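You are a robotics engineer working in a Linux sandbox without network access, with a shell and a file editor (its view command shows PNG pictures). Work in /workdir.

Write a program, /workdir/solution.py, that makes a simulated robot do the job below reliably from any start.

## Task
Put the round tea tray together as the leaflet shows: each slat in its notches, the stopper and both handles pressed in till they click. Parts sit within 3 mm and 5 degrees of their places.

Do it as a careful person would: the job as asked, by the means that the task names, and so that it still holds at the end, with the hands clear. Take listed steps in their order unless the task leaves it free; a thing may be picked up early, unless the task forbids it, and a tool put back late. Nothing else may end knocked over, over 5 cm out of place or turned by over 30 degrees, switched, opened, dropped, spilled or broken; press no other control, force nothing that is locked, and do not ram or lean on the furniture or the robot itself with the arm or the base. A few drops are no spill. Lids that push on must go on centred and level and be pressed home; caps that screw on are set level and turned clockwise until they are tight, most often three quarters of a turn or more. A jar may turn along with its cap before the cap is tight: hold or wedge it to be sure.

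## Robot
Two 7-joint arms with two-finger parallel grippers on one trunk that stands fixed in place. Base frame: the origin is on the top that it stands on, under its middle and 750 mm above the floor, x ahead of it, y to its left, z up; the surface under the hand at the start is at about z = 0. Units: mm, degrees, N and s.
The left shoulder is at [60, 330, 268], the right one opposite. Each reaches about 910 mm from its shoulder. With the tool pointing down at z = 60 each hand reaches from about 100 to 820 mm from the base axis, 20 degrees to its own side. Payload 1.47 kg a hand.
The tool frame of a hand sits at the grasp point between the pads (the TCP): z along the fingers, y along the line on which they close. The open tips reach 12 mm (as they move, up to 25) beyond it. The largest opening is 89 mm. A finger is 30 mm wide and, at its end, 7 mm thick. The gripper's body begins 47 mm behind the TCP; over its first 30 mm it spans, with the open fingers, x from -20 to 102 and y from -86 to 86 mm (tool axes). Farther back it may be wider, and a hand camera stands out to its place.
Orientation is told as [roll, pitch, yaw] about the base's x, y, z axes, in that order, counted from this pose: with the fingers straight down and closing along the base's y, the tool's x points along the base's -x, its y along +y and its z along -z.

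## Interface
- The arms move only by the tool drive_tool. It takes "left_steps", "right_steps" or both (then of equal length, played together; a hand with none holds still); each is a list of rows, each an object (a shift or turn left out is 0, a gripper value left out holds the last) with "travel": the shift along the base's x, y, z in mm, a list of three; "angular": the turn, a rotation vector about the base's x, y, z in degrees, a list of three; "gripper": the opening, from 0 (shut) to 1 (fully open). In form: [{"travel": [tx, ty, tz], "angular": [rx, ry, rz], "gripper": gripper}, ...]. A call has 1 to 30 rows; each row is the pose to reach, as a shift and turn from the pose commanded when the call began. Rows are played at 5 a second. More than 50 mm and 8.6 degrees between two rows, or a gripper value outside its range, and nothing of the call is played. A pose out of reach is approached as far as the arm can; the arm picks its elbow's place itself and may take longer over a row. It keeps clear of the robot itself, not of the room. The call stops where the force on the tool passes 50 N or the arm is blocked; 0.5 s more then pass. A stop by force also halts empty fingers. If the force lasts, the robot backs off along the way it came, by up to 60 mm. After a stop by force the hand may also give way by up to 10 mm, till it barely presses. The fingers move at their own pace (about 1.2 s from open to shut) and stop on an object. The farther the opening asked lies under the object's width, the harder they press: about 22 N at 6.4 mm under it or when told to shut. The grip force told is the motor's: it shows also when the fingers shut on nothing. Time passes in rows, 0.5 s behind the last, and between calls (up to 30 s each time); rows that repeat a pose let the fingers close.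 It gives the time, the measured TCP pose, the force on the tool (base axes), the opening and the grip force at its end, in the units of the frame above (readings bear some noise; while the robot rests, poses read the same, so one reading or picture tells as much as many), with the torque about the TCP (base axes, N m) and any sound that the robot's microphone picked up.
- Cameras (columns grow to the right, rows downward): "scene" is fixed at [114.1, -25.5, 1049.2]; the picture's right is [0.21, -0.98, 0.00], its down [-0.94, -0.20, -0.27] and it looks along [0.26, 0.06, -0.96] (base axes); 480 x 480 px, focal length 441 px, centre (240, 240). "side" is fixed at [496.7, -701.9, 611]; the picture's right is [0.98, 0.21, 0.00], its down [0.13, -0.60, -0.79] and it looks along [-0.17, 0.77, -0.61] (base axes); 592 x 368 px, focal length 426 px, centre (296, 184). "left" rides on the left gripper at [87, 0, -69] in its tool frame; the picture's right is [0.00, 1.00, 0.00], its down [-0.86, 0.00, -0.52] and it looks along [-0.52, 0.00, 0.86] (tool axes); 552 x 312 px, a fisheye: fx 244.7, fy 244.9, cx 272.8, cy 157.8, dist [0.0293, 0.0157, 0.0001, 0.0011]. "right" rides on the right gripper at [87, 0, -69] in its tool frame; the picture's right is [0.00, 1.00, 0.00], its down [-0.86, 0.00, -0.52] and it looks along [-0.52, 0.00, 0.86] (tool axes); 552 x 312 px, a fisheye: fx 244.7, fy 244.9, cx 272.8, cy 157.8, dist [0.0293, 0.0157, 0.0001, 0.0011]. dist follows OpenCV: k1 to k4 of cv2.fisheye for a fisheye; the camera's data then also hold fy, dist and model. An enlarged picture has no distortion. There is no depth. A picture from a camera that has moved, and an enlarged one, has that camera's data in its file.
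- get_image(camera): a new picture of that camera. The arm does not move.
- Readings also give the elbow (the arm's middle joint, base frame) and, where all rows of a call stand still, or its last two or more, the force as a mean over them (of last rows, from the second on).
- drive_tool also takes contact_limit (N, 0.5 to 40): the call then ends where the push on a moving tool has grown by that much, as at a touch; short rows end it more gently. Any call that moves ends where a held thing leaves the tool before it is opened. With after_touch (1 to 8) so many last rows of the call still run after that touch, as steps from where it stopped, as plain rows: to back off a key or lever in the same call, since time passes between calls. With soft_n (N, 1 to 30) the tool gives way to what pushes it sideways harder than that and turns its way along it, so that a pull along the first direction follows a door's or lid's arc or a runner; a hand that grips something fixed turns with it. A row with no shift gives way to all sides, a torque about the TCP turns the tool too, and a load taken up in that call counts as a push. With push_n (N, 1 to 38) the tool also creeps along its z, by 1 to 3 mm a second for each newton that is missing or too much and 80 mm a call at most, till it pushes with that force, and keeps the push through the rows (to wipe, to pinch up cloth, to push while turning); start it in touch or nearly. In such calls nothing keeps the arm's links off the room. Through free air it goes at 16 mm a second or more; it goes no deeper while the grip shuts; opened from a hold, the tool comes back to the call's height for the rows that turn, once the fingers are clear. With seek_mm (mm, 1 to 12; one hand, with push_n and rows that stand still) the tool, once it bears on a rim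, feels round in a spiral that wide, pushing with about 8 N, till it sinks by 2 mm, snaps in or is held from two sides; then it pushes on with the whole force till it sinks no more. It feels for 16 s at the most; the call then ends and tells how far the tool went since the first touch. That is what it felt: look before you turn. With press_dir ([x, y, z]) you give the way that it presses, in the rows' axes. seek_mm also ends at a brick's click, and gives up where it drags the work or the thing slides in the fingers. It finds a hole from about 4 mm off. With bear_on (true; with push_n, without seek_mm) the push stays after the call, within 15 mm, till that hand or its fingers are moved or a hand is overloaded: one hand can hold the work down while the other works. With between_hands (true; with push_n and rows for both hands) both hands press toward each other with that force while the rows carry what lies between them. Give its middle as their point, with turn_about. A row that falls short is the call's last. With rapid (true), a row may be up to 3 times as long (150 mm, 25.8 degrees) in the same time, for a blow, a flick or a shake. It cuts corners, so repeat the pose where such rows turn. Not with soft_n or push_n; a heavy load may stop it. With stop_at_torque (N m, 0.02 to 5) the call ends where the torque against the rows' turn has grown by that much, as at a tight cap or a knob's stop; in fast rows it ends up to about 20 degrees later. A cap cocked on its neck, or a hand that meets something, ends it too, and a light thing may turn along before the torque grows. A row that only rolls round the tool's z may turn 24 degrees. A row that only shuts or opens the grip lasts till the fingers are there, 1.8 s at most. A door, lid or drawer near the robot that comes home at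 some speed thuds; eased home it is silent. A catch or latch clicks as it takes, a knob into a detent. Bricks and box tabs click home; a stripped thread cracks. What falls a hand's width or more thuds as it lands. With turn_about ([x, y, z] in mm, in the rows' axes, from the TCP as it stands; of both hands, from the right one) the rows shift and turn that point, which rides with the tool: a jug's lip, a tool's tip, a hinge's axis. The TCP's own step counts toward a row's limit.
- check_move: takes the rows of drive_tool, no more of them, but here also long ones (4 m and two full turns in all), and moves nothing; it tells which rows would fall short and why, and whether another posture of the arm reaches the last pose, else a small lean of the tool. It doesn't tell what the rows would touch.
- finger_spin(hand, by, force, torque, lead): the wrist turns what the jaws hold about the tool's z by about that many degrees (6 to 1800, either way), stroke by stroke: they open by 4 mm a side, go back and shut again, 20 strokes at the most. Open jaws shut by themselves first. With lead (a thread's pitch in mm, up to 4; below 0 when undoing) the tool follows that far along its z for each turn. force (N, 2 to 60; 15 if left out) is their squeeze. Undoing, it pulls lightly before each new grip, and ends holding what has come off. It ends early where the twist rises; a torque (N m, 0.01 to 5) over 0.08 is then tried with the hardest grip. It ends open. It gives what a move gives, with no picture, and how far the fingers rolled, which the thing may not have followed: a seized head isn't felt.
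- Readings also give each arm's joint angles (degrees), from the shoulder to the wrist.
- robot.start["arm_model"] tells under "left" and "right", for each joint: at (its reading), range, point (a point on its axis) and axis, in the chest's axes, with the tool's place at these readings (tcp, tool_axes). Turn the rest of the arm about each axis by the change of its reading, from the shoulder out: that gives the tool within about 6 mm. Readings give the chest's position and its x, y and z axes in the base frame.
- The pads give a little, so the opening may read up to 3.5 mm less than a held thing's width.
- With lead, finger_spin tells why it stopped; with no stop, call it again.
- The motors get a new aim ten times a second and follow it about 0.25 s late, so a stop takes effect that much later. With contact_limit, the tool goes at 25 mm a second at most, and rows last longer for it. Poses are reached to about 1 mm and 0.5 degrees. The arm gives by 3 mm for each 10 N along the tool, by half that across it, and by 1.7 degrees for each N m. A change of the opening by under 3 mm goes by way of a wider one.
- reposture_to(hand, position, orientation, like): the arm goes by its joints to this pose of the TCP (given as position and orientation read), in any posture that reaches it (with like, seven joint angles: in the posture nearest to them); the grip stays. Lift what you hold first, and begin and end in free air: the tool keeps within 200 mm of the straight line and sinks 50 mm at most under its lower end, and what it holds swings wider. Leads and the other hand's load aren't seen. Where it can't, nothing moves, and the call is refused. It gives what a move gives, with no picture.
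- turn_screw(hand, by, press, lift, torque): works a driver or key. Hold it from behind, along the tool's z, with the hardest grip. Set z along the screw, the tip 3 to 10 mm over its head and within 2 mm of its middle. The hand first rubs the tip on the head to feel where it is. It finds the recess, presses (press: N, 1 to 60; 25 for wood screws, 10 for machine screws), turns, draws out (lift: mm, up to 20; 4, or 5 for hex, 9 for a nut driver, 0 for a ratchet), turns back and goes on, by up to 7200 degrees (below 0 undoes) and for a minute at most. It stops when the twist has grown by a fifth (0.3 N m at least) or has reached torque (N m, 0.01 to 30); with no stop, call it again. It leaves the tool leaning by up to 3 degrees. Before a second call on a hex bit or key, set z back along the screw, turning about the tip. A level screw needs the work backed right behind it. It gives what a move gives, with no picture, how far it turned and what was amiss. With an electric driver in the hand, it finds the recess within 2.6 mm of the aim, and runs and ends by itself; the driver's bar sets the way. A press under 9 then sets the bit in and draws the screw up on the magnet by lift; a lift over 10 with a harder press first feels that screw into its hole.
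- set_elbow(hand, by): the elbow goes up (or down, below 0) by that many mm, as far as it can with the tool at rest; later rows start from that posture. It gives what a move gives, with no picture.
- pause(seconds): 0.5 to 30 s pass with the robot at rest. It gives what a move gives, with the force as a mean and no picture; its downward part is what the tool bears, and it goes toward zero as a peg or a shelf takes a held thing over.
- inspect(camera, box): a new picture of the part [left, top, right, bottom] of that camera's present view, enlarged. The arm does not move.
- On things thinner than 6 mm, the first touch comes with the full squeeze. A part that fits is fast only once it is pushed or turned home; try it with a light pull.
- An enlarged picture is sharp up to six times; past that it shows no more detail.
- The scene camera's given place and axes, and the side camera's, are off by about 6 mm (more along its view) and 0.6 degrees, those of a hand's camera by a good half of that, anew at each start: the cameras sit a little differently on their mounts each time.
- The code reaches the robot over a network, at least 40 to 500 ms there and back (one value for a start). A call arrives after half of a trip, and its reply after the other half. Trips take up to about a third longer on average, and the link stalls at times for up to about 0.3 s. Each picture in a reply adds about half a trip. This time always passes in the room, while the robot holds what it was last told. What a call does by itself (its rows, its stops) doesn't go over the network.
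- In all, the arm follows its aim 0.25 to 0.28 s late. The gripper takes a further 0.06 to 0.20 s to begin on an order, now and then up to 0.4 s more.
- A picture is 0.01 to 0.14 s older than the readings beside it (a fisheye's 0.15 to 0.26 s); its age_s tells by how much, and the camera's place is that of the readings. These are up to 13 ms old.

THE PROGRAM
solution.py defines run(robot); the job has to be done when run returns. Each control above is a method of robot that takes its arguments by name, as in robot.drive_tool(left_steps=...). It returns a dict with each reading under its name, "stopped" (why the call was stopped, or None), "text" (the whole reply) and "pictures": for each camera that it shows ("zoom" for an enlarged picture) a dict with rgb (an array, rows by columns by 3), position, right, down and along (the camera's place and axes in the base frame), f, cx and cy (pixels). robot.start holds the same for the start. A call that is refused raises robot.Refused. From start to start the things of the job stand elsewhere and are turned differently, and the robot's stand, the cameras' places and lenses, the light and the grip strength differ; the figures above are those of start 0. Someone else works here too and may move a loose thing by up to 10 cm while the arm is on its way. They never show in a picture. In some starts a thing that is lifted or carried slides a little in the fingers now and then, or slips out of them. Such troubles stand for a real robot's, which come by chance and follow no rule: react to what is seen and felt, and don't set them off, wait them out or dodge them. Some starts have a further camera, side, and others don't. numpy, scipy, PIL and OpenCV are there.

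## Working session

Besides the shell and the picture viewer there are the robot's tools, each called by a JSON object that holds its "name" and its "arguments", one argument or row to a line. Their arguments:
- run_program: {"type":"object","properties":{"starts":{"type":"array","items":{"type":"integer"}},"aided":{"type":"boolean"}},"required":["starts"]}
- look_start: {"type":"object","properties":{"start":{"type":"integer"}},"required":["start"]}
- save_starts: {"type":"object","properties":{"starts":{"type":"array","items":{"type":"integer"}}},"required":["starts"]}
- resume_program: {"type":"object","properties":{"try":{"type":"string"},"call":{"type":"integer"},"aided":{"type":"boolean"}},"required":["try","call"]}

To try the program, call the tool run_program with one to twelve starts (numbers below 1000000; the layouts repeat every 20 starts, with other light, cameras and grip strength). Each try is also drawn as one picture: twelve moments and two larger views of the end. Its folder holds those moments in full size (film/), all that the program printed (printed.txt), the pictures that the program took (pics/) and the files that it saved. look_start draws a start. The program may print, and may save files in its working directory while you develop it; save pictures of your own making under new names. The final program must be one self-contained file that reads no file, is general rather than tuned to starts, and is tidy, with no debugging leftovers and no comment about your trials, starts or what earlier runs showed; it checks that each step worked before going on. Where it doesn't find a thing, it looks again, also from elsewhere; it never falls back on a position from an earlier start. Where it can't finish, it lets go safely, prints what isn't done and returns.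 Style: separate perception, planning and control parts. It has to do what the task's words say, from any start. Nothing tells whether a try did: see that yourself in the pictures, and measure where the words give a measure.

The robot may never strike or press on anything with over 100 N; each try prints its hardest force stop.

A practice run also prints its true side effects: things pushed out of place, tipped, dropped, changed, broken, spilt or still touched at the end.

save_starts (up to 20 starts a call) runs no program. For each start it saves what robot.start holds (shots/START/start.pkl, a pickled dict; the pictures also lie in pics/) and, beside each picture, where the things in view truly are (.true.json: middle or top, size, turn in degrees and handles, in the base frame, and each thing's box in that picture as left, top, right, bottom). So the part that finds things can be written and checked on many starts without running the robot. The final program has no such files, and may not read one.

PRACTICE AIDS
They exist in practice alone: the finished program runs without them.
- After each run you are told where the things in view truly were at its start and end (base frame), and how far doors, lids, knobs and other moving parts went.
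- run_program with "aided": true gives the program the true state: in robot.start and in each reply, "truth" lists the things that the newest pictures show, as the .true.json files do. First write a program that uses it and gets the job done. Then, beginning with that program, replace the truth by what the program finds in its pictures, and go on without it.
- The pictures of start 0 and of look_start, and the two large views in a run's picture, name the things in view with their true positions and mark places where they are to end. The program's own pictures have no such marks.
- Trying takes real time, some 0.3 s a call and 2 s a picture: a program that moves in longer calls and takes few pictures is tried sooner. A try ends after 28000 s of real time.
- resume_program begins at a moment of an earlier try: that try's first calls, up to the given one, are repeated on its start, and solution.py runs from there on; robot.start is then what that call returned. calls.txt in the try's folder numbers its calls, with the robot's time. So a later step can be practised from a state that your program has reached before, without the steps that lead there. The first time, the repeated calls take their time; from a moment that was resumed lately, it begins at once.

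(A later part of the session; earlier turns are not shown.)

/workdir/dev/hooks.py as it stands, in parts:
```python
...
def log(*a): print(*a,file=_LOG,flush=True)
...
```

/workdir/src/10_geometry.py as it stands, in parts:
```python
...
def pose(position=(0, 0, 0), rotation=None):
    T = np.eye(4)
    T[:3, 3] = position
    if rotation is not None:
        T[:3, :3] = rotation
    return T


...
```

{"name": "run_program", "arguments": {
  "starts": [10,3]
}}

```text
start 10: the program ran to its end; ended at 470 s after 254 calls; force stops 0; side effects: slat short b is still touched; picture: runs/009_start10/film.png
truly, at the start (base frame, mm): longest dark slat middle [296.0, 226.0, 20.0], turned 0.0 degrees; long pale slat middle [296.0, 168.0, 20.0], turned 0.0 degrees; long pale slat middle [296.0, 284.0, 20.0], turned 0.0 degrees; short dark slat middle [296.0, 197.0, 20.0], turned 0.0 degrees; short dark slat middle [327.0, 380.0, 17.0], turned 0.0 degrees; short pale slat middle [469.0, 317.0, 13.0], turned -143.0 degrees; short pale slat middle [546.0, 228.0, 7.0], turned 73.0 degrees; notched bearer middle [304.0, -165.0, 20.0], turned 4.0 degrees; notched bearer middle [306.0, -201.0, 20.0], turned 4.0 degrees; brass handle middle [320.0, -258.0, 30.0], turned 79.0 degrees; brass handle middle [518.0, -293.0, 22.0], turned 113.0 degrees; red drain stopper middle [197.0, -306.0, 11.0], turned -95.0 degrees; kettle lid middle [506.0, -172.0, 207.0], turned to 80.0 degrees (shut 0.0, open 80.0); kettle lid button middle [502.0, -195.0, 148.0], slid to -0.0 (shut 0.0, open 3.0); electric kettle middle [511.0, -140.0, 74.0], turned -99.0 degrees; stoneware cup middle [468.0, -13.0, 35.0], turned 111.0 degrees
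truly, at the end (base frame, mm): longest dark slat middle [300.0, -1.0, 35.0], turned -89.0 degrees; long pale slat middle [277.0, 1.0, 35.0], turned -89.0 degrees; long pale slat middle [323.0, 1.0, 35.0], turned -89.0 degrees; short dark slat middle [346.0, 1.0, 35.0], turned -90.0 degrees; short dark slat middle [254.0, 1.0, 35.0], turned -90.0 degrees; short pale slat middle [469.0, 318.0, 13.0], turned -143.0 degrees; short pale slat middle [309.0, 330.0, 312.0], turned 0.0 degrees; notched bearer middle [300.0, -26.0, 22.0], turned 0.0 degrees; notched bearer middle [300.0, 27.0, 22.0], turned 0.0 degrees; brass handle middle [320.0, -258.0, 30.0], turned 79.0 degrees; brass handle middle [518.0, -293.0, 22.0], turned 113.0 degrees; red drain stopper middle [300.0, 0.0, 15.0], turned 87.0 degrees; kettle lid middle [506.0, -172.0, 207.0], turned to 80.0 degrees (shut 0.0, open 80.0); kettle lid button middle [502.0, -195.0, 148.0], slid to -0.0 (shut 0.0, open 3.0); mobile phone middle [305.0, 399.0, 5.0], turned -106.0 degrees; bearer board middle [308.0, -226.0, 9.0], turned -86.0 degrees
truly, parts that move: kettle lid turns from 0 (shut) to 80 (open) degrees: 80 at the start, 80 to 80 on the way, 80 at the end; kettle lid button slides from 0 (shut) to 3 (open) mm: -0 at the start, -0 to -0 on the way, -0 at the end; earbud case lid turns from 0 (shut) to 100 (open) degrees: -0 at the start, -0 to -0 on the way, -0 at the end; kettle switch turns from 0 (shut) to 14 (open) degrees: 0 at the start, 0 to 0 on the way, 0 at the end
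short pale slat: it cannot be fitted from this grip
short pale slat: it cannot be fitted from this grip
short pale slat: it cannot be fitted from this grip
Not fitted: short pale slat, short pale slat, handle, handle
calls 254 real 870 cpu 75

start 3: the program ran to its end; ended at 155 s after 78 calls; force stops 0; side effects: none; picture: runs/009_start3/film.png
truly, at the start (base frame, mm): longest dark slat middle [484.0, 262.0, 7.0], turned 87.0 degrees; long pale slat middle [267.0, 172.0, 20.0], turned 0.0 degrees; long pale slat middle [226.0, 319.0, 13.0], turned 13.0 degrees; short dark slat middle [267.0, 201.0, 20.0], turned 0.0 degrees; short dark slat middle [267.0, 259.0, 20.0], turned 0.0 degrees; short pale slat middle [417.0, 191.0, 18.0], turned -148.0 degrees; short pale slat middle [403.0, 296.0, 15.0], turned 179.0 degrees; notched bearer middle [258.0, -164.0, 20.0], turned 1.0 degrees; notched bearer middle [259.0, -200.0, 20.0], turned 1.0 degrees; brass handle middle [300.0, -241.0, 31.0], turned -89.0 degrees; brass handle middle [318.0, -272.0, 30.0], turned -87.0 degrees; red drain stopper middle [151.0, -248.0, 11.0], turned -159.0 degrees; kettle lid middle [456.0, -172.0, 207.0], turned to 80.0 degrees (shut 0.0, open 80.0); kettle lid button middle [452.0, -195.0, 148.0], slid to -0.0 (shut 0.0, open 3.0); electric kettle middle [461.0, -140.0, 74.0], turned -99.0 degrees; stoneware cup middle [418.0, -13.0, 35.0], turned 111.0 degrees
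truly, at the end (base frame, mm): longest dark slat middle [484.0, 262.0, 7.0], turned 87.0 degrees; long pale slat middle [267.0, 172.0, 20.0], turned 0.0 degrees; long pale slat middle [226.0, 319.0, 13.0], turned 13.0 degrees; short dark slat middle [267.0, 201.0, 20.0], turned 0.0 degrees; short dark slat middle [267.0, 259.0, 20.0], turned 0.0 degrees; short pale slat middle [417.0, 191.0, 18.0], turned -148.0 degrees; short pale slat middle [403.0, 296.0, 15.0], turned 179.0 degrees; notched bearer middle [258.0, -164.0, 20.0], turned 1.0 degrees; notched bearer middle [259.0, -200.0, 20.0], turned 1.0 degrees; brass handle middle [300.0, -241.0, 31.0], turned -89.0 degrees; brass handle middle [318.0, -272.0, 30.0], turned -87.0 degrees; red drain stopper middle [151.0, -248.0, 11.0], turned -159.0 degrees; kettle lid middle [456.0, -172.0, 207.0], turned to 80.0 degrees (shut 0.0, open 80.0); kettle lid button middle [452.0, -195.0, 148.0], slid to -0.0 (shut 0.0, open 3.0); mobile phone middle [263.0, 379.0, 5.0], turned -84.0 degrees; earbud case lid middle [382.0, 446.0, 20.0], turned to -0.0 degrees (shut 0.0, open 100.0)
truly, parts that move: kettle lid turns from 0 (shut) to 80 (open) degrees: 80 at the start, 80 to 80 on the way, 80 at the end; kettle lid button slides from 0 (shut) to 3 (open) mm: -0 at the start, -0 to -0 on the way, -0 at the end; earbud case lid turns from 0 (shut) to 100 (open) degrees: -0 at the start, -0 to -0 on the way, -0 at the end; top desk drawer slides from 0 (shut) to 360 (open) mm: 0 at the start, 0 to 0 on the way, 0 at the end; kettle switch turns from 0 (shut) to 14 (open) degrees: 0 at the start, 0 to 0 on the way, 0 at the end
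stopper: the right hand finds no place to wait
stopper: the right hand finds no place to wait
stopper: the right hand finds no place to wait
Not fitted: stopper, bearer, bearer, longest dark slat, long pale slat, long pale slat, short dark slat, short dark slat, short pale slat, short pale slat, handle, handle
calls 78 real 293 cpu 62
```

```bash
cd /workdir/runs/009_start10; grep -n "== fill" log.txt; sed -n '/== calibrate/,/== fill bearer/p' log.txt | grep -v "repos\|inspe" | cut -c1-260
```

```text
81:== fill stopper[ 0.   0.  13.8]  [real 179 cpu 41]
123:== fill bearer[ 0.  26.  20.8]  [real 302 cpu 48]
159:== fill bearer[  0.  -26.   20.8]  [real 380 cpu 52]
196:== fill longest dark slat[ 0.   0.  33.8]  [real 443 cpu 55]
235:== fill long pale slat[23.   0.  33.8]  [real 495 cpu 58]
275:== fill long pale slat[-23.    0.   33.8]  [real 580 cpu 61]
317:== fill short dark slat[46.   0.  33.8]  [real 669 cpu 64]
355:== fill short dark slat[-46.    0.   33.8]  [real 731 cpu 67]
393:== fill short pale slat[69.   0.  33.8]  [real 801 cpu 69]
== calibrate right [real 83 cpu 13]
 measure_tub [42, 44, 46, 48, 50]  [302.  -0.   0.] yaw -0.1 pitch -0.0 roll 0.0 s 0.77 l 799 0.4s
== calibrate left [real 122 cpu 14]
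 measure_tub [53, 55, 57, 59, 61]  [302.  -0.   0.] yaw 0.1 pitch -0.0 roll -0.0 s 0.80 l 794 0.4s
 spot_parts [4, 10, 16, 23, 29, 35] long pale slat [296.  284.9  19.6] yaw 0.1 pitch 0.6 roll 4.1 s 0.94 l 532 18.3s
 spot_parts [4, 10, 16, 23, 29, 35] longest dark slat [296.3 226.5  20.4] yaw 0.1 pitch -0.2 roll 0.0 s 0.91 l 551 18.3s
 spot_parts [4, 10, 16, 23, 29, 35] short dark slat [296.5 197.1  19.3] yaw 0.4 pitch 1.2 roll -2.6 s 0.88 l 545 18.3s
 spot_parts [4, 10, 16, 23, 29, 35] long pale slat [297.1 168.5  20.7] yaw 0.3 pitch 0.2 roll -5.2 s 0.87 l 558 18.3s
 spot_parts [4, 10, 16, 23, 29, 35] bearer [ 308.2 -200.3   21.4] yaw 3.7 pitch 0.8 roll 2.2 s 0.78 l 816 18.3s
 spot_parts [4, 10, 16, 23, 29, 35] bearer [ 306.  -164.9   21.2] yaw 3.8 pitch 0.2 roll 4.7 s 0.77 l 810 18.3s
 spot_parts [4, 10, 16, 23, 29, 35] short dark slat [326.  381.6  14.9] yaw 0.3 pitch -1.2 roll -1.4 s 0.71 l 487 18.3s
 spot_parts [4, 10, 16, 23, 29, 35] short pale slat [547.5 228.2   5.8] yaw 73.2 pitch 1.1 roll -0.6 s 0.90 l 438 18.3s
 spot_parts [4, 10, 16, 23, 29, 35] short pale slat [469.4 318.4  10.1] yaw 37.8 pitch -10.1 roll 0.5 s 0.85 l 424 18.3s
 spot_parts [4, 10, 16, 23, 29, 35] stopper [ 198.5 -305.9    9.4] yaw 1.0 pitch 9.4 roll 0.1 s 0.82 l 76 18.3s
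 spot_parts [4, 10, 16, 23, 29, 35] handle [ 519.  -293.5   19.4] yaw 23.4 pitch 0.3 roll -0.7 s 0.81 l 283 18.3s
 spot_parts [4, 10, 16, 23, 29, 35] handle [ 321.8 -258.2   28.8] yaw 168.8 pitch 3.0 roll 0.9 s 0.76 l 256 18.3s
== fill stopper[ 0.   0.  13.8]  [real 179 cpu 41]
== find_part   [real 179 cpu 41]
 measure_part [64, 66] stopper [ 196.8 -306.3   10.4] yaw 57.1 pitch 0.4 roll -2.2 s 0.75 l 72 1.1s
== pick stopper[ 196.8 -306.3   10.4]  stopper[ 0.   0.  13.8] [real 215 cpu 44]
  #67 t=118 drive r (2, array([], dtype=float64), 0.25842696629213485)  -> [229.7, -324.3, 87.0] F [0.3, 0.5, -0.9] o 22.7 g 0.0  {"right joints allow a turn about the tool's z of": [170.0, -260.0]}
== grasp right T [ 197.4 -306.    39.1] yaw 176.7 pitch 27.9 roll -179.2 grip (14, 2.25, array([ 0.8, -1.4, 28.7])) stopper[ 196.8 -306.3   10.4]   [real 230 cpu 47]
 fit in grasp [69] stopper [ 196.  -306.7   10.5] yaw 56.4 pitch 9.5 roll -11.5 s 0.95 l 67 from [ 196.8 -306.3   10.4] yaw 57.1 pitch 0.4 roll -2.2
 fit in grasp [64, 66, 69] stopper [ 196.8 -306.4   10.4] yaw 54.9 pitch 1.0 roll -2.8 s 0.80 l 68 from [ 196.8 -306.3   10.4] yaw 57.1 pitch 0.4 roll -2.2
  #70 t=126 drive r (6, array([-22.1,   0.6, -42.3]), '') {'contact_limit': 5} -> [203.4, -306.0, 52.2] F [-0.9, 0.5, 0.6] o 22.7 g 0.0  {"right joints allow a turn about the tool's z of": [350.0, -60.0]}
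  #71 t=129 drive r (11, array([ -6. ,  -0.1, -13.1]), '') {'contact_limit': 3} -> [196.9, -306.3, 38.0] F [1.0, -0.7, 0.1] o 22.7 g 0.1  {"right joints allow a turn about the tool's z of": [350.0, -50.0]}
  #72 t=130 drive r (2, array([], dtype=float64), 0.0)  -> [197.0, -306.3, 38.0] F [-0.3, -0.2, 0.3] o 14.0 g 28.1  {"right joints allow a turn about the tool's z of": [350.0, -50.0]}
  #73 t=134 drive r (10, array([ 0. ,  0. , 64.8]), '') {'contact_limit': 8} -> [197.4, -306.7, 102.0] F [-0.1, 0.1, -0.6] o 14.0 g 27.4  {"right joints allow a turn about the tool's z of": [360.0, -70.0]}
== line_up right stopper[ 0.   0.  13.8] [real 246 cpu 47]
== examine right  [real 265 cpu 48]
 measure_held [76] stopper [301.6   0.4  75.8] yaw -119.8 pitch -1.9 roll 3.7 s 0.69 l 34 0.0s
   held [-12.1  -0.   23.3] yaw 117.6 pitch -12.6 roll 157.5 14 opening 14.0
 measure_tub [76]  [301.9  -0.3   0.3] yaw -0.1 pitch -0.0 roll 0.0 s 0.74 l 768 0.0s
== insert right stopper[ 0.   0.  13.8] [302.8  -0.2  40.2] yaw 0.0 pitch 25.6 roll -179.9 [real 265 cpu 48]
  #77 t=143 drive r (2, array([ 2.3, -0.6,  0. ]), '')  -> [304.0, 0.5, 102.9] F [-0.9, 0.0, 0.3] o 14.0 g 27.5  {"right joints allow a turn about the tool's z of": [70.0, -270.0]}
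  #78 t=146 drive r (10, array([ -1.2,  -0.7, -51.7]), '') {'contact_limit': 4} -> [302.8, -2.1, 51.1] F [-0.8, -0.3, -0.2] o 14.0 g 28.1  {"right joints allow a turn about the tool's z of": [60.0, -290.0]}
  #79 t=149 drive r (14, array([ -0. ,   1.9, -12.4]), '') {'contact_limit': 5} -> [302.6, 0.0, 42.2] F [1.9, -0.8, -1.7] o 14.0 g 27.7 stopped in row 12 (right hand): the force on the tool changed by as much as was asked; the commanded pose now lies on the ro
      TEXT right joints allow a turn about the tool's z of: [60.0, -290.0] | heard: snap | stopped in row 12 (right hand): the force on the tool changed by as much as was asked; the commanded pose now lies on the row's line, as far along as the tool got
  #80 t=152 drive r (12, array([], dtype=float64), '') {'push_n': 25} -> [302.4, -0.1, 41.1] F [0.3, -9.5, 23.2] o 14.0 g 27.9  {"right joints allow a turn about the tool's z of": [50.0, -290.0]}
      TEXT right joints allow a turn about the tool's z of: [50.0, -290.0]
  #81 t=153 drive r (2, array([0. , 0. , 0.5]), '')  -> [302.4, 0.0, 41.1] F [-0.5, -10.1, 23.2] o 14.0 g 28.1  {"right joints allow a turn about the tool's z of": [50.0, -290.0]}
  #82 t=155 drive r (2, array([], dtype=float64), 0.25842696629213485)  -> [302.3, -0.1, 41.1] F [0.4, 0.8, 0.1] o 23.0 g 0.0  {"right joints allow a turn about the tool's z of": [60.0, -290.0]}
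  #83 t=156 drive r (6, array([-10.9,   0.1,  22.5]), '') {'contact_limit': 5} -> [299.7, 1.1, 39.2] F [0.7, 0.4, 0.6] o 23.0 g 0.0 stopped in row 3 (right hand): the force on the tool changed by as much as was asked; the commanded pose now lies on the row's l
      TEXT right joints allow a turn about the tool's z of: [60.0, -290.0] | stopped in row 3 (right hand): the force on the tool changed by as much as was asked; the commanded pose now lies on the row's line, as far along as the tool got
  #84 t=157 drive r (3, array([ 0.,  0., 35.]), '')  -> [299.9, 0.7, 73.1] F [-0.1, 0.1, 0.0] o 23.0 g 0.0  {"right joints allow a turn about the tool's z of": [60.0, -280.0]}
== confirm right stopper[ 0.   0.  13.8] [real 299 cpu 48]
 fit in confirm [85] stopper [301.8  -0.1  17.2] yaw -2.9 pitch -0.1 roll -0.8 s 0.85 l 68 from [302.   -0.2  14. ] yaw -0.0 pitch -0.0 roll 0.0
== fill bearer[ 0.  26.  20.8]  [real 302 cpu 48]
```

View /workdir/runs/009_start10/film.png

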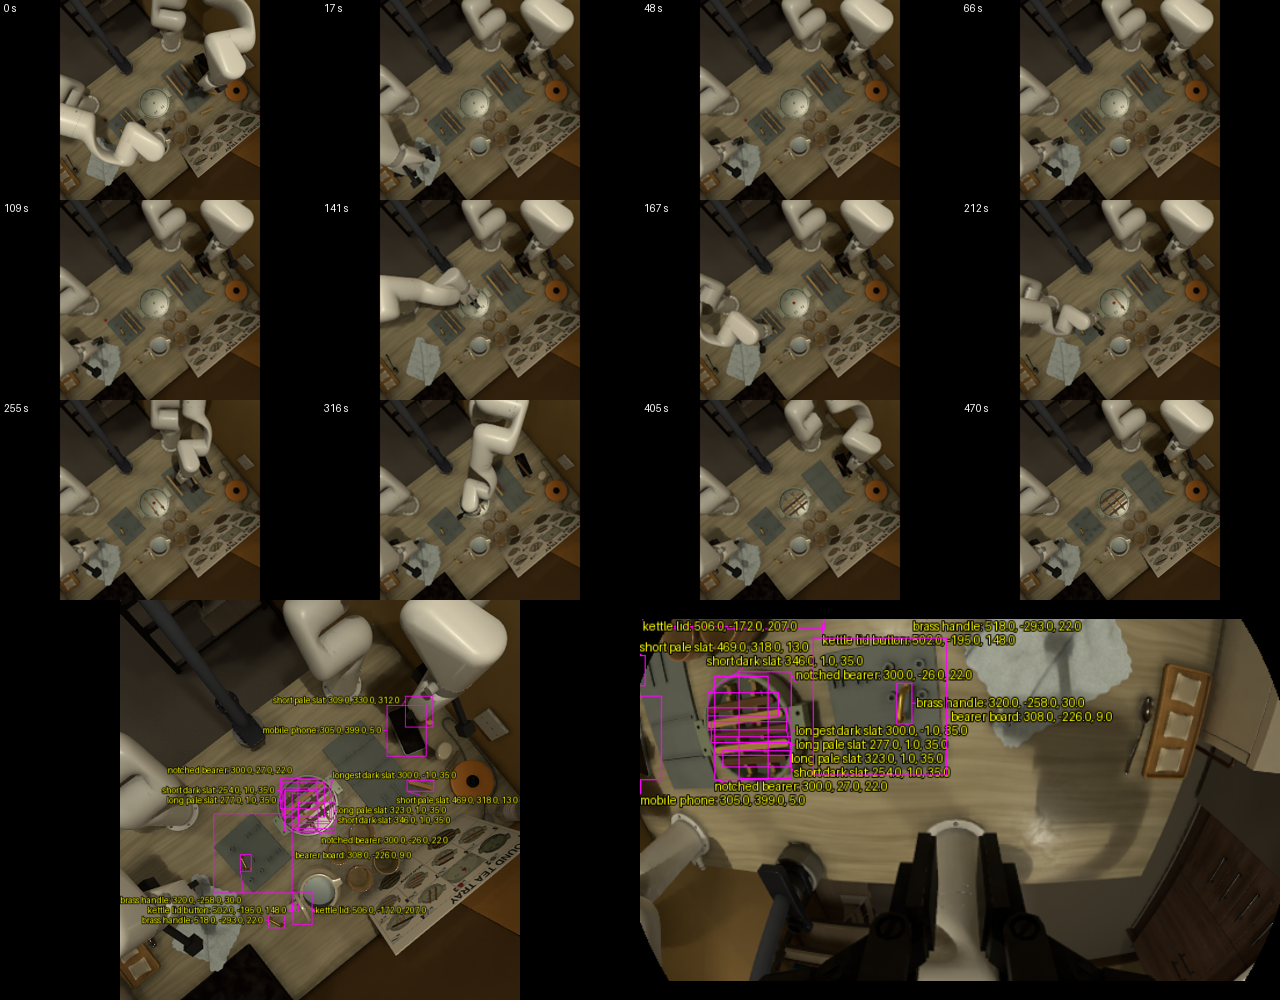

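```bash
cd /workdir; cat > lg.sh <<'E'
#!/bin/bash
# usage: lg.sh run from-line to-line
sed -n "${2:-1},${3:-\$}p" /workdir/runs/$1/log.txt | grep -v "repos\|inspe" | sed -E 's/\{"(left|right) joints allow[^]]*\],? ?//; s/ ?(left|right) joints allow[^]]*\]//; s/array\(\[\], dtype=float64\), //; s/array//g; s/; the commanded pose.*//; s/the force on the tool changed by as much as was asked/TOUCH/; s/\{.contact_limit.: /lim/; s/ +/ /g; s/(0\.[0-9]{3})[0-9]+/\1/' | grep -v "^ TEXT *$" | cut -c1-200
E
chmod +x lg.sh; ./lg.sh 009_start10 123 235; ./lg.sh 009_start10 393
```

```text
== fill bearer[ 0. 26. 20.8] [real 302 cpu 48]
== find_part [real 302 cpu 48]
 measure_part [87, 89] bearer [ 306.8 -200.8 19.9] yaw 3.8 pitch 0.1 roll -0.2 s 0.77 l 519 1.2s
== pick bearer[ 306.8 -200.8 19.9] bearer[ 0. 26. 20.8] [real 315 cpu 50]
 #90 t=166 drive r (2, 0.191) -> [323.3, -210.0, 156.1] F [0.4, 0.6, 1.0] o 16.8 g 0.1 }
== grasp right T [ 306.7 -200.8 42.5] yaw 3.8 pitch 0.1 roll 179.8 grip (8, 0.0, ([ 0. , 0. , 22.6])) bearer[ 306.8 -200.8 19.9] [real 322 cpu 51]
 fit in grasp [92] bearer [ 305.7 -201.1 20.2] yaw 3.8 pitch 4.2 roll -0.1 s 0.73 l 628 from [ 306.8 -200.8 19.9] yaw 3.8 pitch 0.1 roll -0.2
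 fit in grasp [87, 89, 92] bearer [ 306.6 -200.9 19.8] yaw 3.8 pitch 0.3 roll -0.2 s 0.69 l 547 from [ 306.8 -200.8 19.9] yaw 3.8 pitch 0.1 roll -0.2
 #93 t=171 drive r (5, ([ -0.4, 0.1, -32.1]), '') lim5} -> [306.6, -201.8, 57.7] F [0.1, -0.5, -0.4] o 16.8 g 0.0 }
 #94 t=174 drive r (12, ([ -0.1, 1. , -15.3]), '') lim3} -> [305.8, -200.4, 42.3] F [-0.2, 0.0, 0.4] o 16.8 g 0.1 }
 #95 t=175 drive r (2, 0.0) -> [305.8, -200.4, 42.4] F [0.5, -0.1, -0.1] o 7.9 g 28.3 }
 #96 t=178 drive r (9, ([ 0. , 0. , 56.3]), '') lim8} -> [305.7, -200.3, 98.6] F [0.2, 0.6, -0.4] o 7.9 g 28.3 }
== line_up right bearer[ 0. 26. 20.8] [real 343 cpu 51]
== examine right [real 350 cpu 51]
 measure_held [98] bearer [302.1 26.3 75.6] yaw -0.3 pitch 1.7 roll -0.2 s 0.72 l 323 0.1s
 held [ 1.2 -0.2 23. ] yaw 0.5 pitch -1.8 roll 179.6 8 opening 7.9
 measure_tub [98] [301.7 -0.5 0.2] yaw -0.1 pitch -0.0 roll 0.0 s 0.55 l 642 0.0s
== insert right bearer[ 0. 26. 20.8] [301.3 25.3 44.1] yaw 0.5 pitch -1.8 roll -179.6 [real 350 cpu 52]
 #99 t=182 drive r (2, ([ 0.4, -0.7, 0. ]), '') -> [301.1, 24.3, 98.4] F [-0.1, -0.5, -0.3] o 7.9 g 28.0 }
 #100 t=184 drive r (8, ([ 0.2, 1. , -37.3]), '') lim4} -> [302.0, 26.3, 60.9] F [-0.4, 1.0, 0.3] o 7.9 g 28.0 }
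 #101 t=189 drive r (20, ([ -0.7, -1. , -18.3]), '') lim5} -> [301.4, 25.7, 44.1] F [-0.2, -0.8, 4.1] o 7.9 g 28.6 }
 #102 t=190 drive r (2, ([0. , 0. , 0.5]), '') -> [301.3, 25.7, 44.0] F [0.1, -1.3, 4.1] o 7.9 g 27.8 }
 #103 t=192 drive r (2, 0.191) -> [300.8, 25.2, 43.2] F [0.7, 0.4, 0.8] o 16.9 g 0.1 }
 #104 t=193 drive r (6, ([ 0.9, -0.3, 25. ]), '') lim5} -> [302.1, 24.8, 67.8] F [1.0, 0.5, 0.5] o 16.9 g 0.1 }
 #105 t=195 drive r (3, ([ 0., 0., 35.]), '') -> [301.7, 24.3, 103.0] F [-0.1, -0.1, 0.5] o 16.9 g 0.1 }
== confirm right bearer[ 0. 26. 20.8] [real 378 cpu 52]
 fit in confirm [106] bearer [300.8 25.4 19.2] yaw -0.2 pitch -2.8 roll -2.3 s 0.61 l 858 from [301.8 25.7 21. ] yaw -0.0 pitch -0.0 roll 0.0
== fill bearer[ 0. -26. 20.8] [real 380 cpu 52]
== find_part [real 380 cpu 52]
 measure_part [108, 110] bearer [ 304.1 -164.6 19.2] yaw 3.9 pitch 0.1 roll 0.1 s 0.72 l 580 1.1s
== pick bearer[ 304.1 -164.6 19.2] bearer[ 0. -26. 20.8] [real 392 cpu 54]
 #111 t=203 drive r (2, 0.191) -> [322.2, -172.7, 156.0] F [0.5, 0.3, -0.5] o 16.9 g 0.0 }
== grasp right T [ 304.1 -164.6 41.8] yaw 3.9 pitch 0.1 roll -179.9 grip (8, 0.0, ([ 0. , 0. , 22.6])) bearer[ 304.1 -164.6 19.2] [real 398 cpu 54]
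 fit in grasp [113] bearer [ 302.4 -165.3 19.5] yaw 3.7 pitch 4.2 roll -0.3 s 0.77 l 719 from [ 304.1 -164.6 19.2] yaw 3.9 pitch 0.1 roll 0.1
 fit in grasp [108, 110, 113] bearer [ 303.7 -164.8 18.9] yaw 3.9 pitch -0.0 roll 0.2 s 0.67 l 600 from [ 304.1 -164.6 19.2] yaw 3.9 pitch 0.1 roll 0.1
 #114 t=207 drive r (5, ([ -0.7, -0.6, -33.2]), '') lim5} -> [304.2, -166.6, 57.0] F [0.3, 0.8, 0.2] o 16.9 g 0.0 }
 #115 t=210 drive r (12, ([ -0.5, 1.8, -15.5]), '') lim3} -> [303.1, -164.4, 40.2] F [1.1, -0.4, 0.6] o 16.9 g 0.1 }
 #116 t=212 drive r (2, 0.0) -> [303.2, -164.4, 40.3] F [1.1, 0.1, 0.6] o 7.7 g 27.9 }
 #117 t=215 drive r (9, ([ 0. , 0. , 56.9]), '') lim8} -> [302.2, -164.1, 96.8] F [1.1, 0.4, -0.3] o 7.7 g 27.7 }
== line_up right bearer[ 0. -26. 20.8] [real 416 cpu 55]
== examine right [real 422 cpu 55]
 measure_held [119] bearer [301.8 -27.9 78.6] yaw -0.4 pitch 1.6 roll -0.6 s 0.62 l 307 0.1s
 held [ 0.3 0. 18.7] yaw 0.3 pitch -1.7 roll 179.4 8 opening 7.7
 measure_tub [119] [301.5 -0.3 0.3] yaw -0.1 pitch -0.0 roll -0.0 s 0.71 l 564 0.0s
== insert right bearer[ 0. -26. 20.8] [301.9 -26.5 39.7] yaw 0.2 pitch -1.7 roll -179.4 [real 422 cpu 55]
 #120 t=220 drive r (2, ([0.3, 1.4, 0. ]), '') -> [301.2, -24.5, 97.4] F [0.3, 0.8, -0.8] o 7.7 g 28.3 }
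 #121 t=222 drive r (8, ([ 0.7, -2. , -40.7]), '') lim4} -> [301.9, -25.9, 56.2] F [-0.3, 0.5, -0.6] o 7.7 g 27.8 }
 #122 t=226 drive r (19, ([ -0. , -0.6, -18. ]), '') lim5} -> [302.4, -27.0, 41.9] F [-0.5, 0.2, -0.1] o 7.7 g 28.3 stopped in row 18 (right hand): TOUCH
 TEXT | stopped in row 18 (right hand): TOUCH
 #123 t=227 drive r (2, ([0. , 0. , 0.5]), '') -> [302.6, -26.9, 43.1] F [-0.4, 4.5, -1.4] o 7.7 g 27.4 }
 #124 t=229 drive r (2, 0.191) -> [303.2, -28.2, 43.4] F [-0.9, 0.6, -0.6] o 17.2 g 0.2 }
 #125 t=231 drive r (6, ([ 0.8, -0.3, 25. ]), '') lim5} -> [304.0, -27.2, 68.8] F [-1.1, 0.0, 0.0] o 17.2 g 0.1 }
 #126 t=232 drive r (3, ([ 0., 0., 35.]), '') -> [305.2, -29.6, 103.0] F [0.1, 0.2, 0.3] o 17.2 g 0.0 }
== confirm right bearer[ 0. -26. 20.8] [real 441 cpu 55]
 fit in confirm [127] bearer [302.2 -26.1 18.4] yaw -0.3 pitch -3.1 roll 1.0 s 0.62 l 787 from [301.6 -26.3 21. ] yaw -0.1 pitch -0.0 roll -0.0
== fill longest dark slat[ 0. 0. 33.8] [real 443 cpu 55]
== find_part [real 443 cpu 55]
 measure_part [131, 133] longest dark slat [296. 226.3 20. ] yaw 0.1 pitch 0.2 roll 0.4 s 0.77 l 591 0.3s
== pick longest dark slat[296. 226.3 20. ] longest dark slat[ 0. 0. 33.8] [real 454 cpu 56]
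 #134 t=242 drive l (2, 0.247) -> [298.8, 206.8, 158.6] F [0.2, -0.5, 0.3] o 21.3 g 0.0 }
== grasp left T [295.9 226.1 44.7] yaw 0.1 pitch 0.2 roll -179.6 grip (13, 0.0, ([ 0. , 0. , 24.7])) longest dark slat[296. 226.3 20. ] [real 459 cpu 57]
 fit in grasp [136] longest dark slat [296.6 226.8 20.2] yaw 0.2 pitch 0.3 roll 0.4 s 0.86 l 473 from [296. 226.3 20. ] yaw 0.1 pitch 0.2 roll 0.4
 fit in grasp [131, 133, 136] longest dark slat [296.2 226.5 19.8] yaw 0.2 pitch 0.0 roll 0.1 s 0.79 l 555 from [296. 226.3 20. ] yaw 0.1 pitch 0.2 roll 0.4
 #137 t=248 drive l (5, ([ 0.4, 0.2, -31.1]), '') lim5} -> [297.9, 225.8, 58.6] F [0.2, -0.7, -0.2] o 21.3 g 0.1 }
 #138 t=251 drive l (11, ([ -1.8, 0.5, -14. ]), '') lim3} -> [294.3, 226.8, 45.0] F [-0.2, -0.2, -0.2] o 21.3 g 0.1 }
 #139 t=252 drive l (2, 0.0) -> [295.3, 226.1, 45.0] F [0.2, -0.4, 0.7] o 13.0 g 27.6 }
 #140 t=255 drive l (8, ([ 0. , 0. , 51.3]), '') lim8} -> [294.2, 225.7, 95.6] F [0.3, -0.7, -0.3] o 13.0 g 27.8 }
== line_up left longest dark slat[ 0. 0. 33.8] [real 470 cpu 57]
== examine left [real 476 cpu 57]
 measure_held [142] longest dark slat [301.1 -0.9 69.8] yaw -90.5 pitch 0.4 roll -0.5 s 0.81 l 239 0.0s
 measure_held [142] longest dark slat [301.1 -1.2 68.3] yaw -90.4 pitch -4.9 roll 89.9 s 0.51 l 267 0.0s
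 held [ 0.9 -0. 26.4] yaw 0.1 pitch -0.3 roll 179.6 13 opening 13.0
 measure_tub [142] [301.8 0.2 0.3] yaw -0.1 pitch -0.0 roll 0.0 s 0.85 l 315 0.0s
== insert left longest dark slat[ 0. 0. 33.8] [301.3 0.7 60.4] yaw -90.0 pitch -0.3 roll -179.6 [real 477 cpu 58]
 #143 t=259 drive l (2, ([0.2, 0.7, 0. ]), '') -> [302.1, 1.2, 96.3] F [-0.4, -0.1, -0.4] o 13.0 g 27.2 }
 #144 t=261 drive l (6, ([ -0.8, -0.5, -24.9]), '') lim4} -> [301.0, 0.6, 71.6] F [0.2, 0.3, -0.4] o 13.0 g 28.1 }
 #145 t=265 drive l (14, ([ 0.3, 0.1, -12.7]), '') lim5} -> [301.8, 0.9, 59.8] F [-0.4, 0.5, 1.1] o 13.0 g 27.8 }
 #146 t=266 drive l (2, ([0. , 0. , 0.5]), '') -> [301.4, 1.2, 59.8] F [0.3, -1.4, 1.7] o 13.0 g 28.2 }
 #147 t=267 drive l (2, 0.187) -> [301.1, 1.4, 59.1] F [-1.0, -0.1, -0.8] o 17.0 g 0.1 }
 #148 t=269 drive l (6, ([-0. , -0.1, 25. ]), '') lim5} -> [301.4, -0.3, 84.4] F [-0.6, -0.2, 0.3] o 17.3 g 0.1 }
 #149 t=270 drive l (3, ([ 0., 0., 35.]), '') -> [301.6, -0.1, 118.8] F [0.3, 0.3, 0.5] o 17.3 g 0.1 }
== confirm left longest dark slat[ 0. 0. 33.8] [real 493 cpu 58]
 fit in confirm [150] longest dark slat [300.6 0.9 32.7] yaw 89.7 pitch 1.6 roll 0.0 s 0.77 l 528 from [301.5 -0. 34. ] yaw 89.9 pitch 0.0 roll 0.0
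== fill long pale slat[23. 0. 33.8] [real 495 cpu 58]
== fill short pale slat[69. 0. 33.8] [real 801 cpu 69]
== find_part [real 801 cpu 69]
 measure_part [240, 243] short pale slat [546.4 228.3 7.3] yaw 73.2 pitch 0.5 roll 0.1 s 0.75 l 406 0.3s
== pick short pale slat[546.4 228.3 7.3] short pale slat[69. 0. 33.8] [real 817 cpu 70]
 #244 t=447 drive l (2, 0.247) -> [550.7, 232.0, 114.0] F [0.0, 0.4, 0.6] o 22.0 g 0.1 }
== grasp left T [546.4 228.1 32.1] yaw 73.2 pitch 0.5 roll -179.9 grip (13, 0.0, ([ 0. , 0. , 24.7])) short pale slat[546.4 228.3 7.3] [real 823 cpu 71]
 fit in grasp [246] short pale slat [546.2 228.3 7.2] yaw 73.1 pitch 0.4 roll -0.6 s 0.84 l 389 from [546.4 228.3 7.3] yaw 73.2 pitch 0.5 roll 0.1
 fit in grasp [240, 243, 246] short pale slat [546.4 228.4 7.3] yaw 73.2 pitch 0.5 roll -1.0 s 0.79 l 400 from [546.4 228.3 7.3] yaw 73.2 pitch 0.5 roll 0.1
 #247 t=452 drive l (6, ([ -0.6, 0.4, -42.3]), '') lim5} -> [545.6, 226.8, 46.5] F [0.0, 0.2, 0.7] o 22.0 g 0.1 }
 #248 t=454 drive l (11, ([ 0.7, 1.4, -14.4]), '') lim3} -> [546.8, 228.5, 32.8] F [0.5, -0.3, 0.0] o 22.0 g 0.1 }
 #249 t=456 drive l (2, 0.0) -> [546.8, 228.4, 32.9] F [-0.1, 0.4, -0.4] o 12.8 g 27.7 }
 #250 t=459 drive l (10, ([ 0., 0., 64.]), '') lim8} -> [547.3, 230.6, 96.9] F [-0.4, 0.2, 0.2] o 12.8 g 28.1 }
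== line_up left short pale slat[69. 0. 33.8] [real 843 cpu 71]
== examine left [real 856 cpu 71]
 measure_held [253] short pale slat [369.1 -2. 73.7] yaw -89.8 pitch 5.6 roll -0.3 s 0.55 l 209 0.0s
 measure_held [253] short pale slat [369.1 0.7 70. ] yaw -89.8 pitch -2.3 roll 89.9 s 0.63 l 196 0.0s
 held [-0.3 -0. 26.6] yaw 0.0 pitch 2.3 roll -90.0 14 opening 12.8
 measure_tub [253] [300. 0.4 0.3] yaw -0.0 pitch -0.0 roll 0.0 s 0.86 l 207 0.0s
== pass_over left short pale slat[69. 0. 33.8] [real 857 cpu 72]
 SETBACK pass_over Misheld it cannot be fitted from this grip
 SETBACK line_up Misheld it cannot be fitted from this grip
== recover [real 858 cpu 72]
== line_up left short pale slat[69. 0. 33.8] [real 858 cpu 73]
== pass_over left short pale slat[69. 0. 33.8] [real 858 cpu 73]
 SETBACK pass_over Misheld it cannot be fitted from this grip
 SETBACK line_up Misheld it cannot be fitted from this grip
== recover [real 859 cpu 73]
== line_up left short pale slat[69. 0. 33.8] [real 859 cpu 74]
== pass_over left short pale slat[69. 0. 33.8] [real 859 cpu 74]
 SETBACK pass_over Misheld it cannot be fitted from this grip
 SETBACK line_up Misheld it cannot be fitted from this grip
== recover [real 860 cpu 74]
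```

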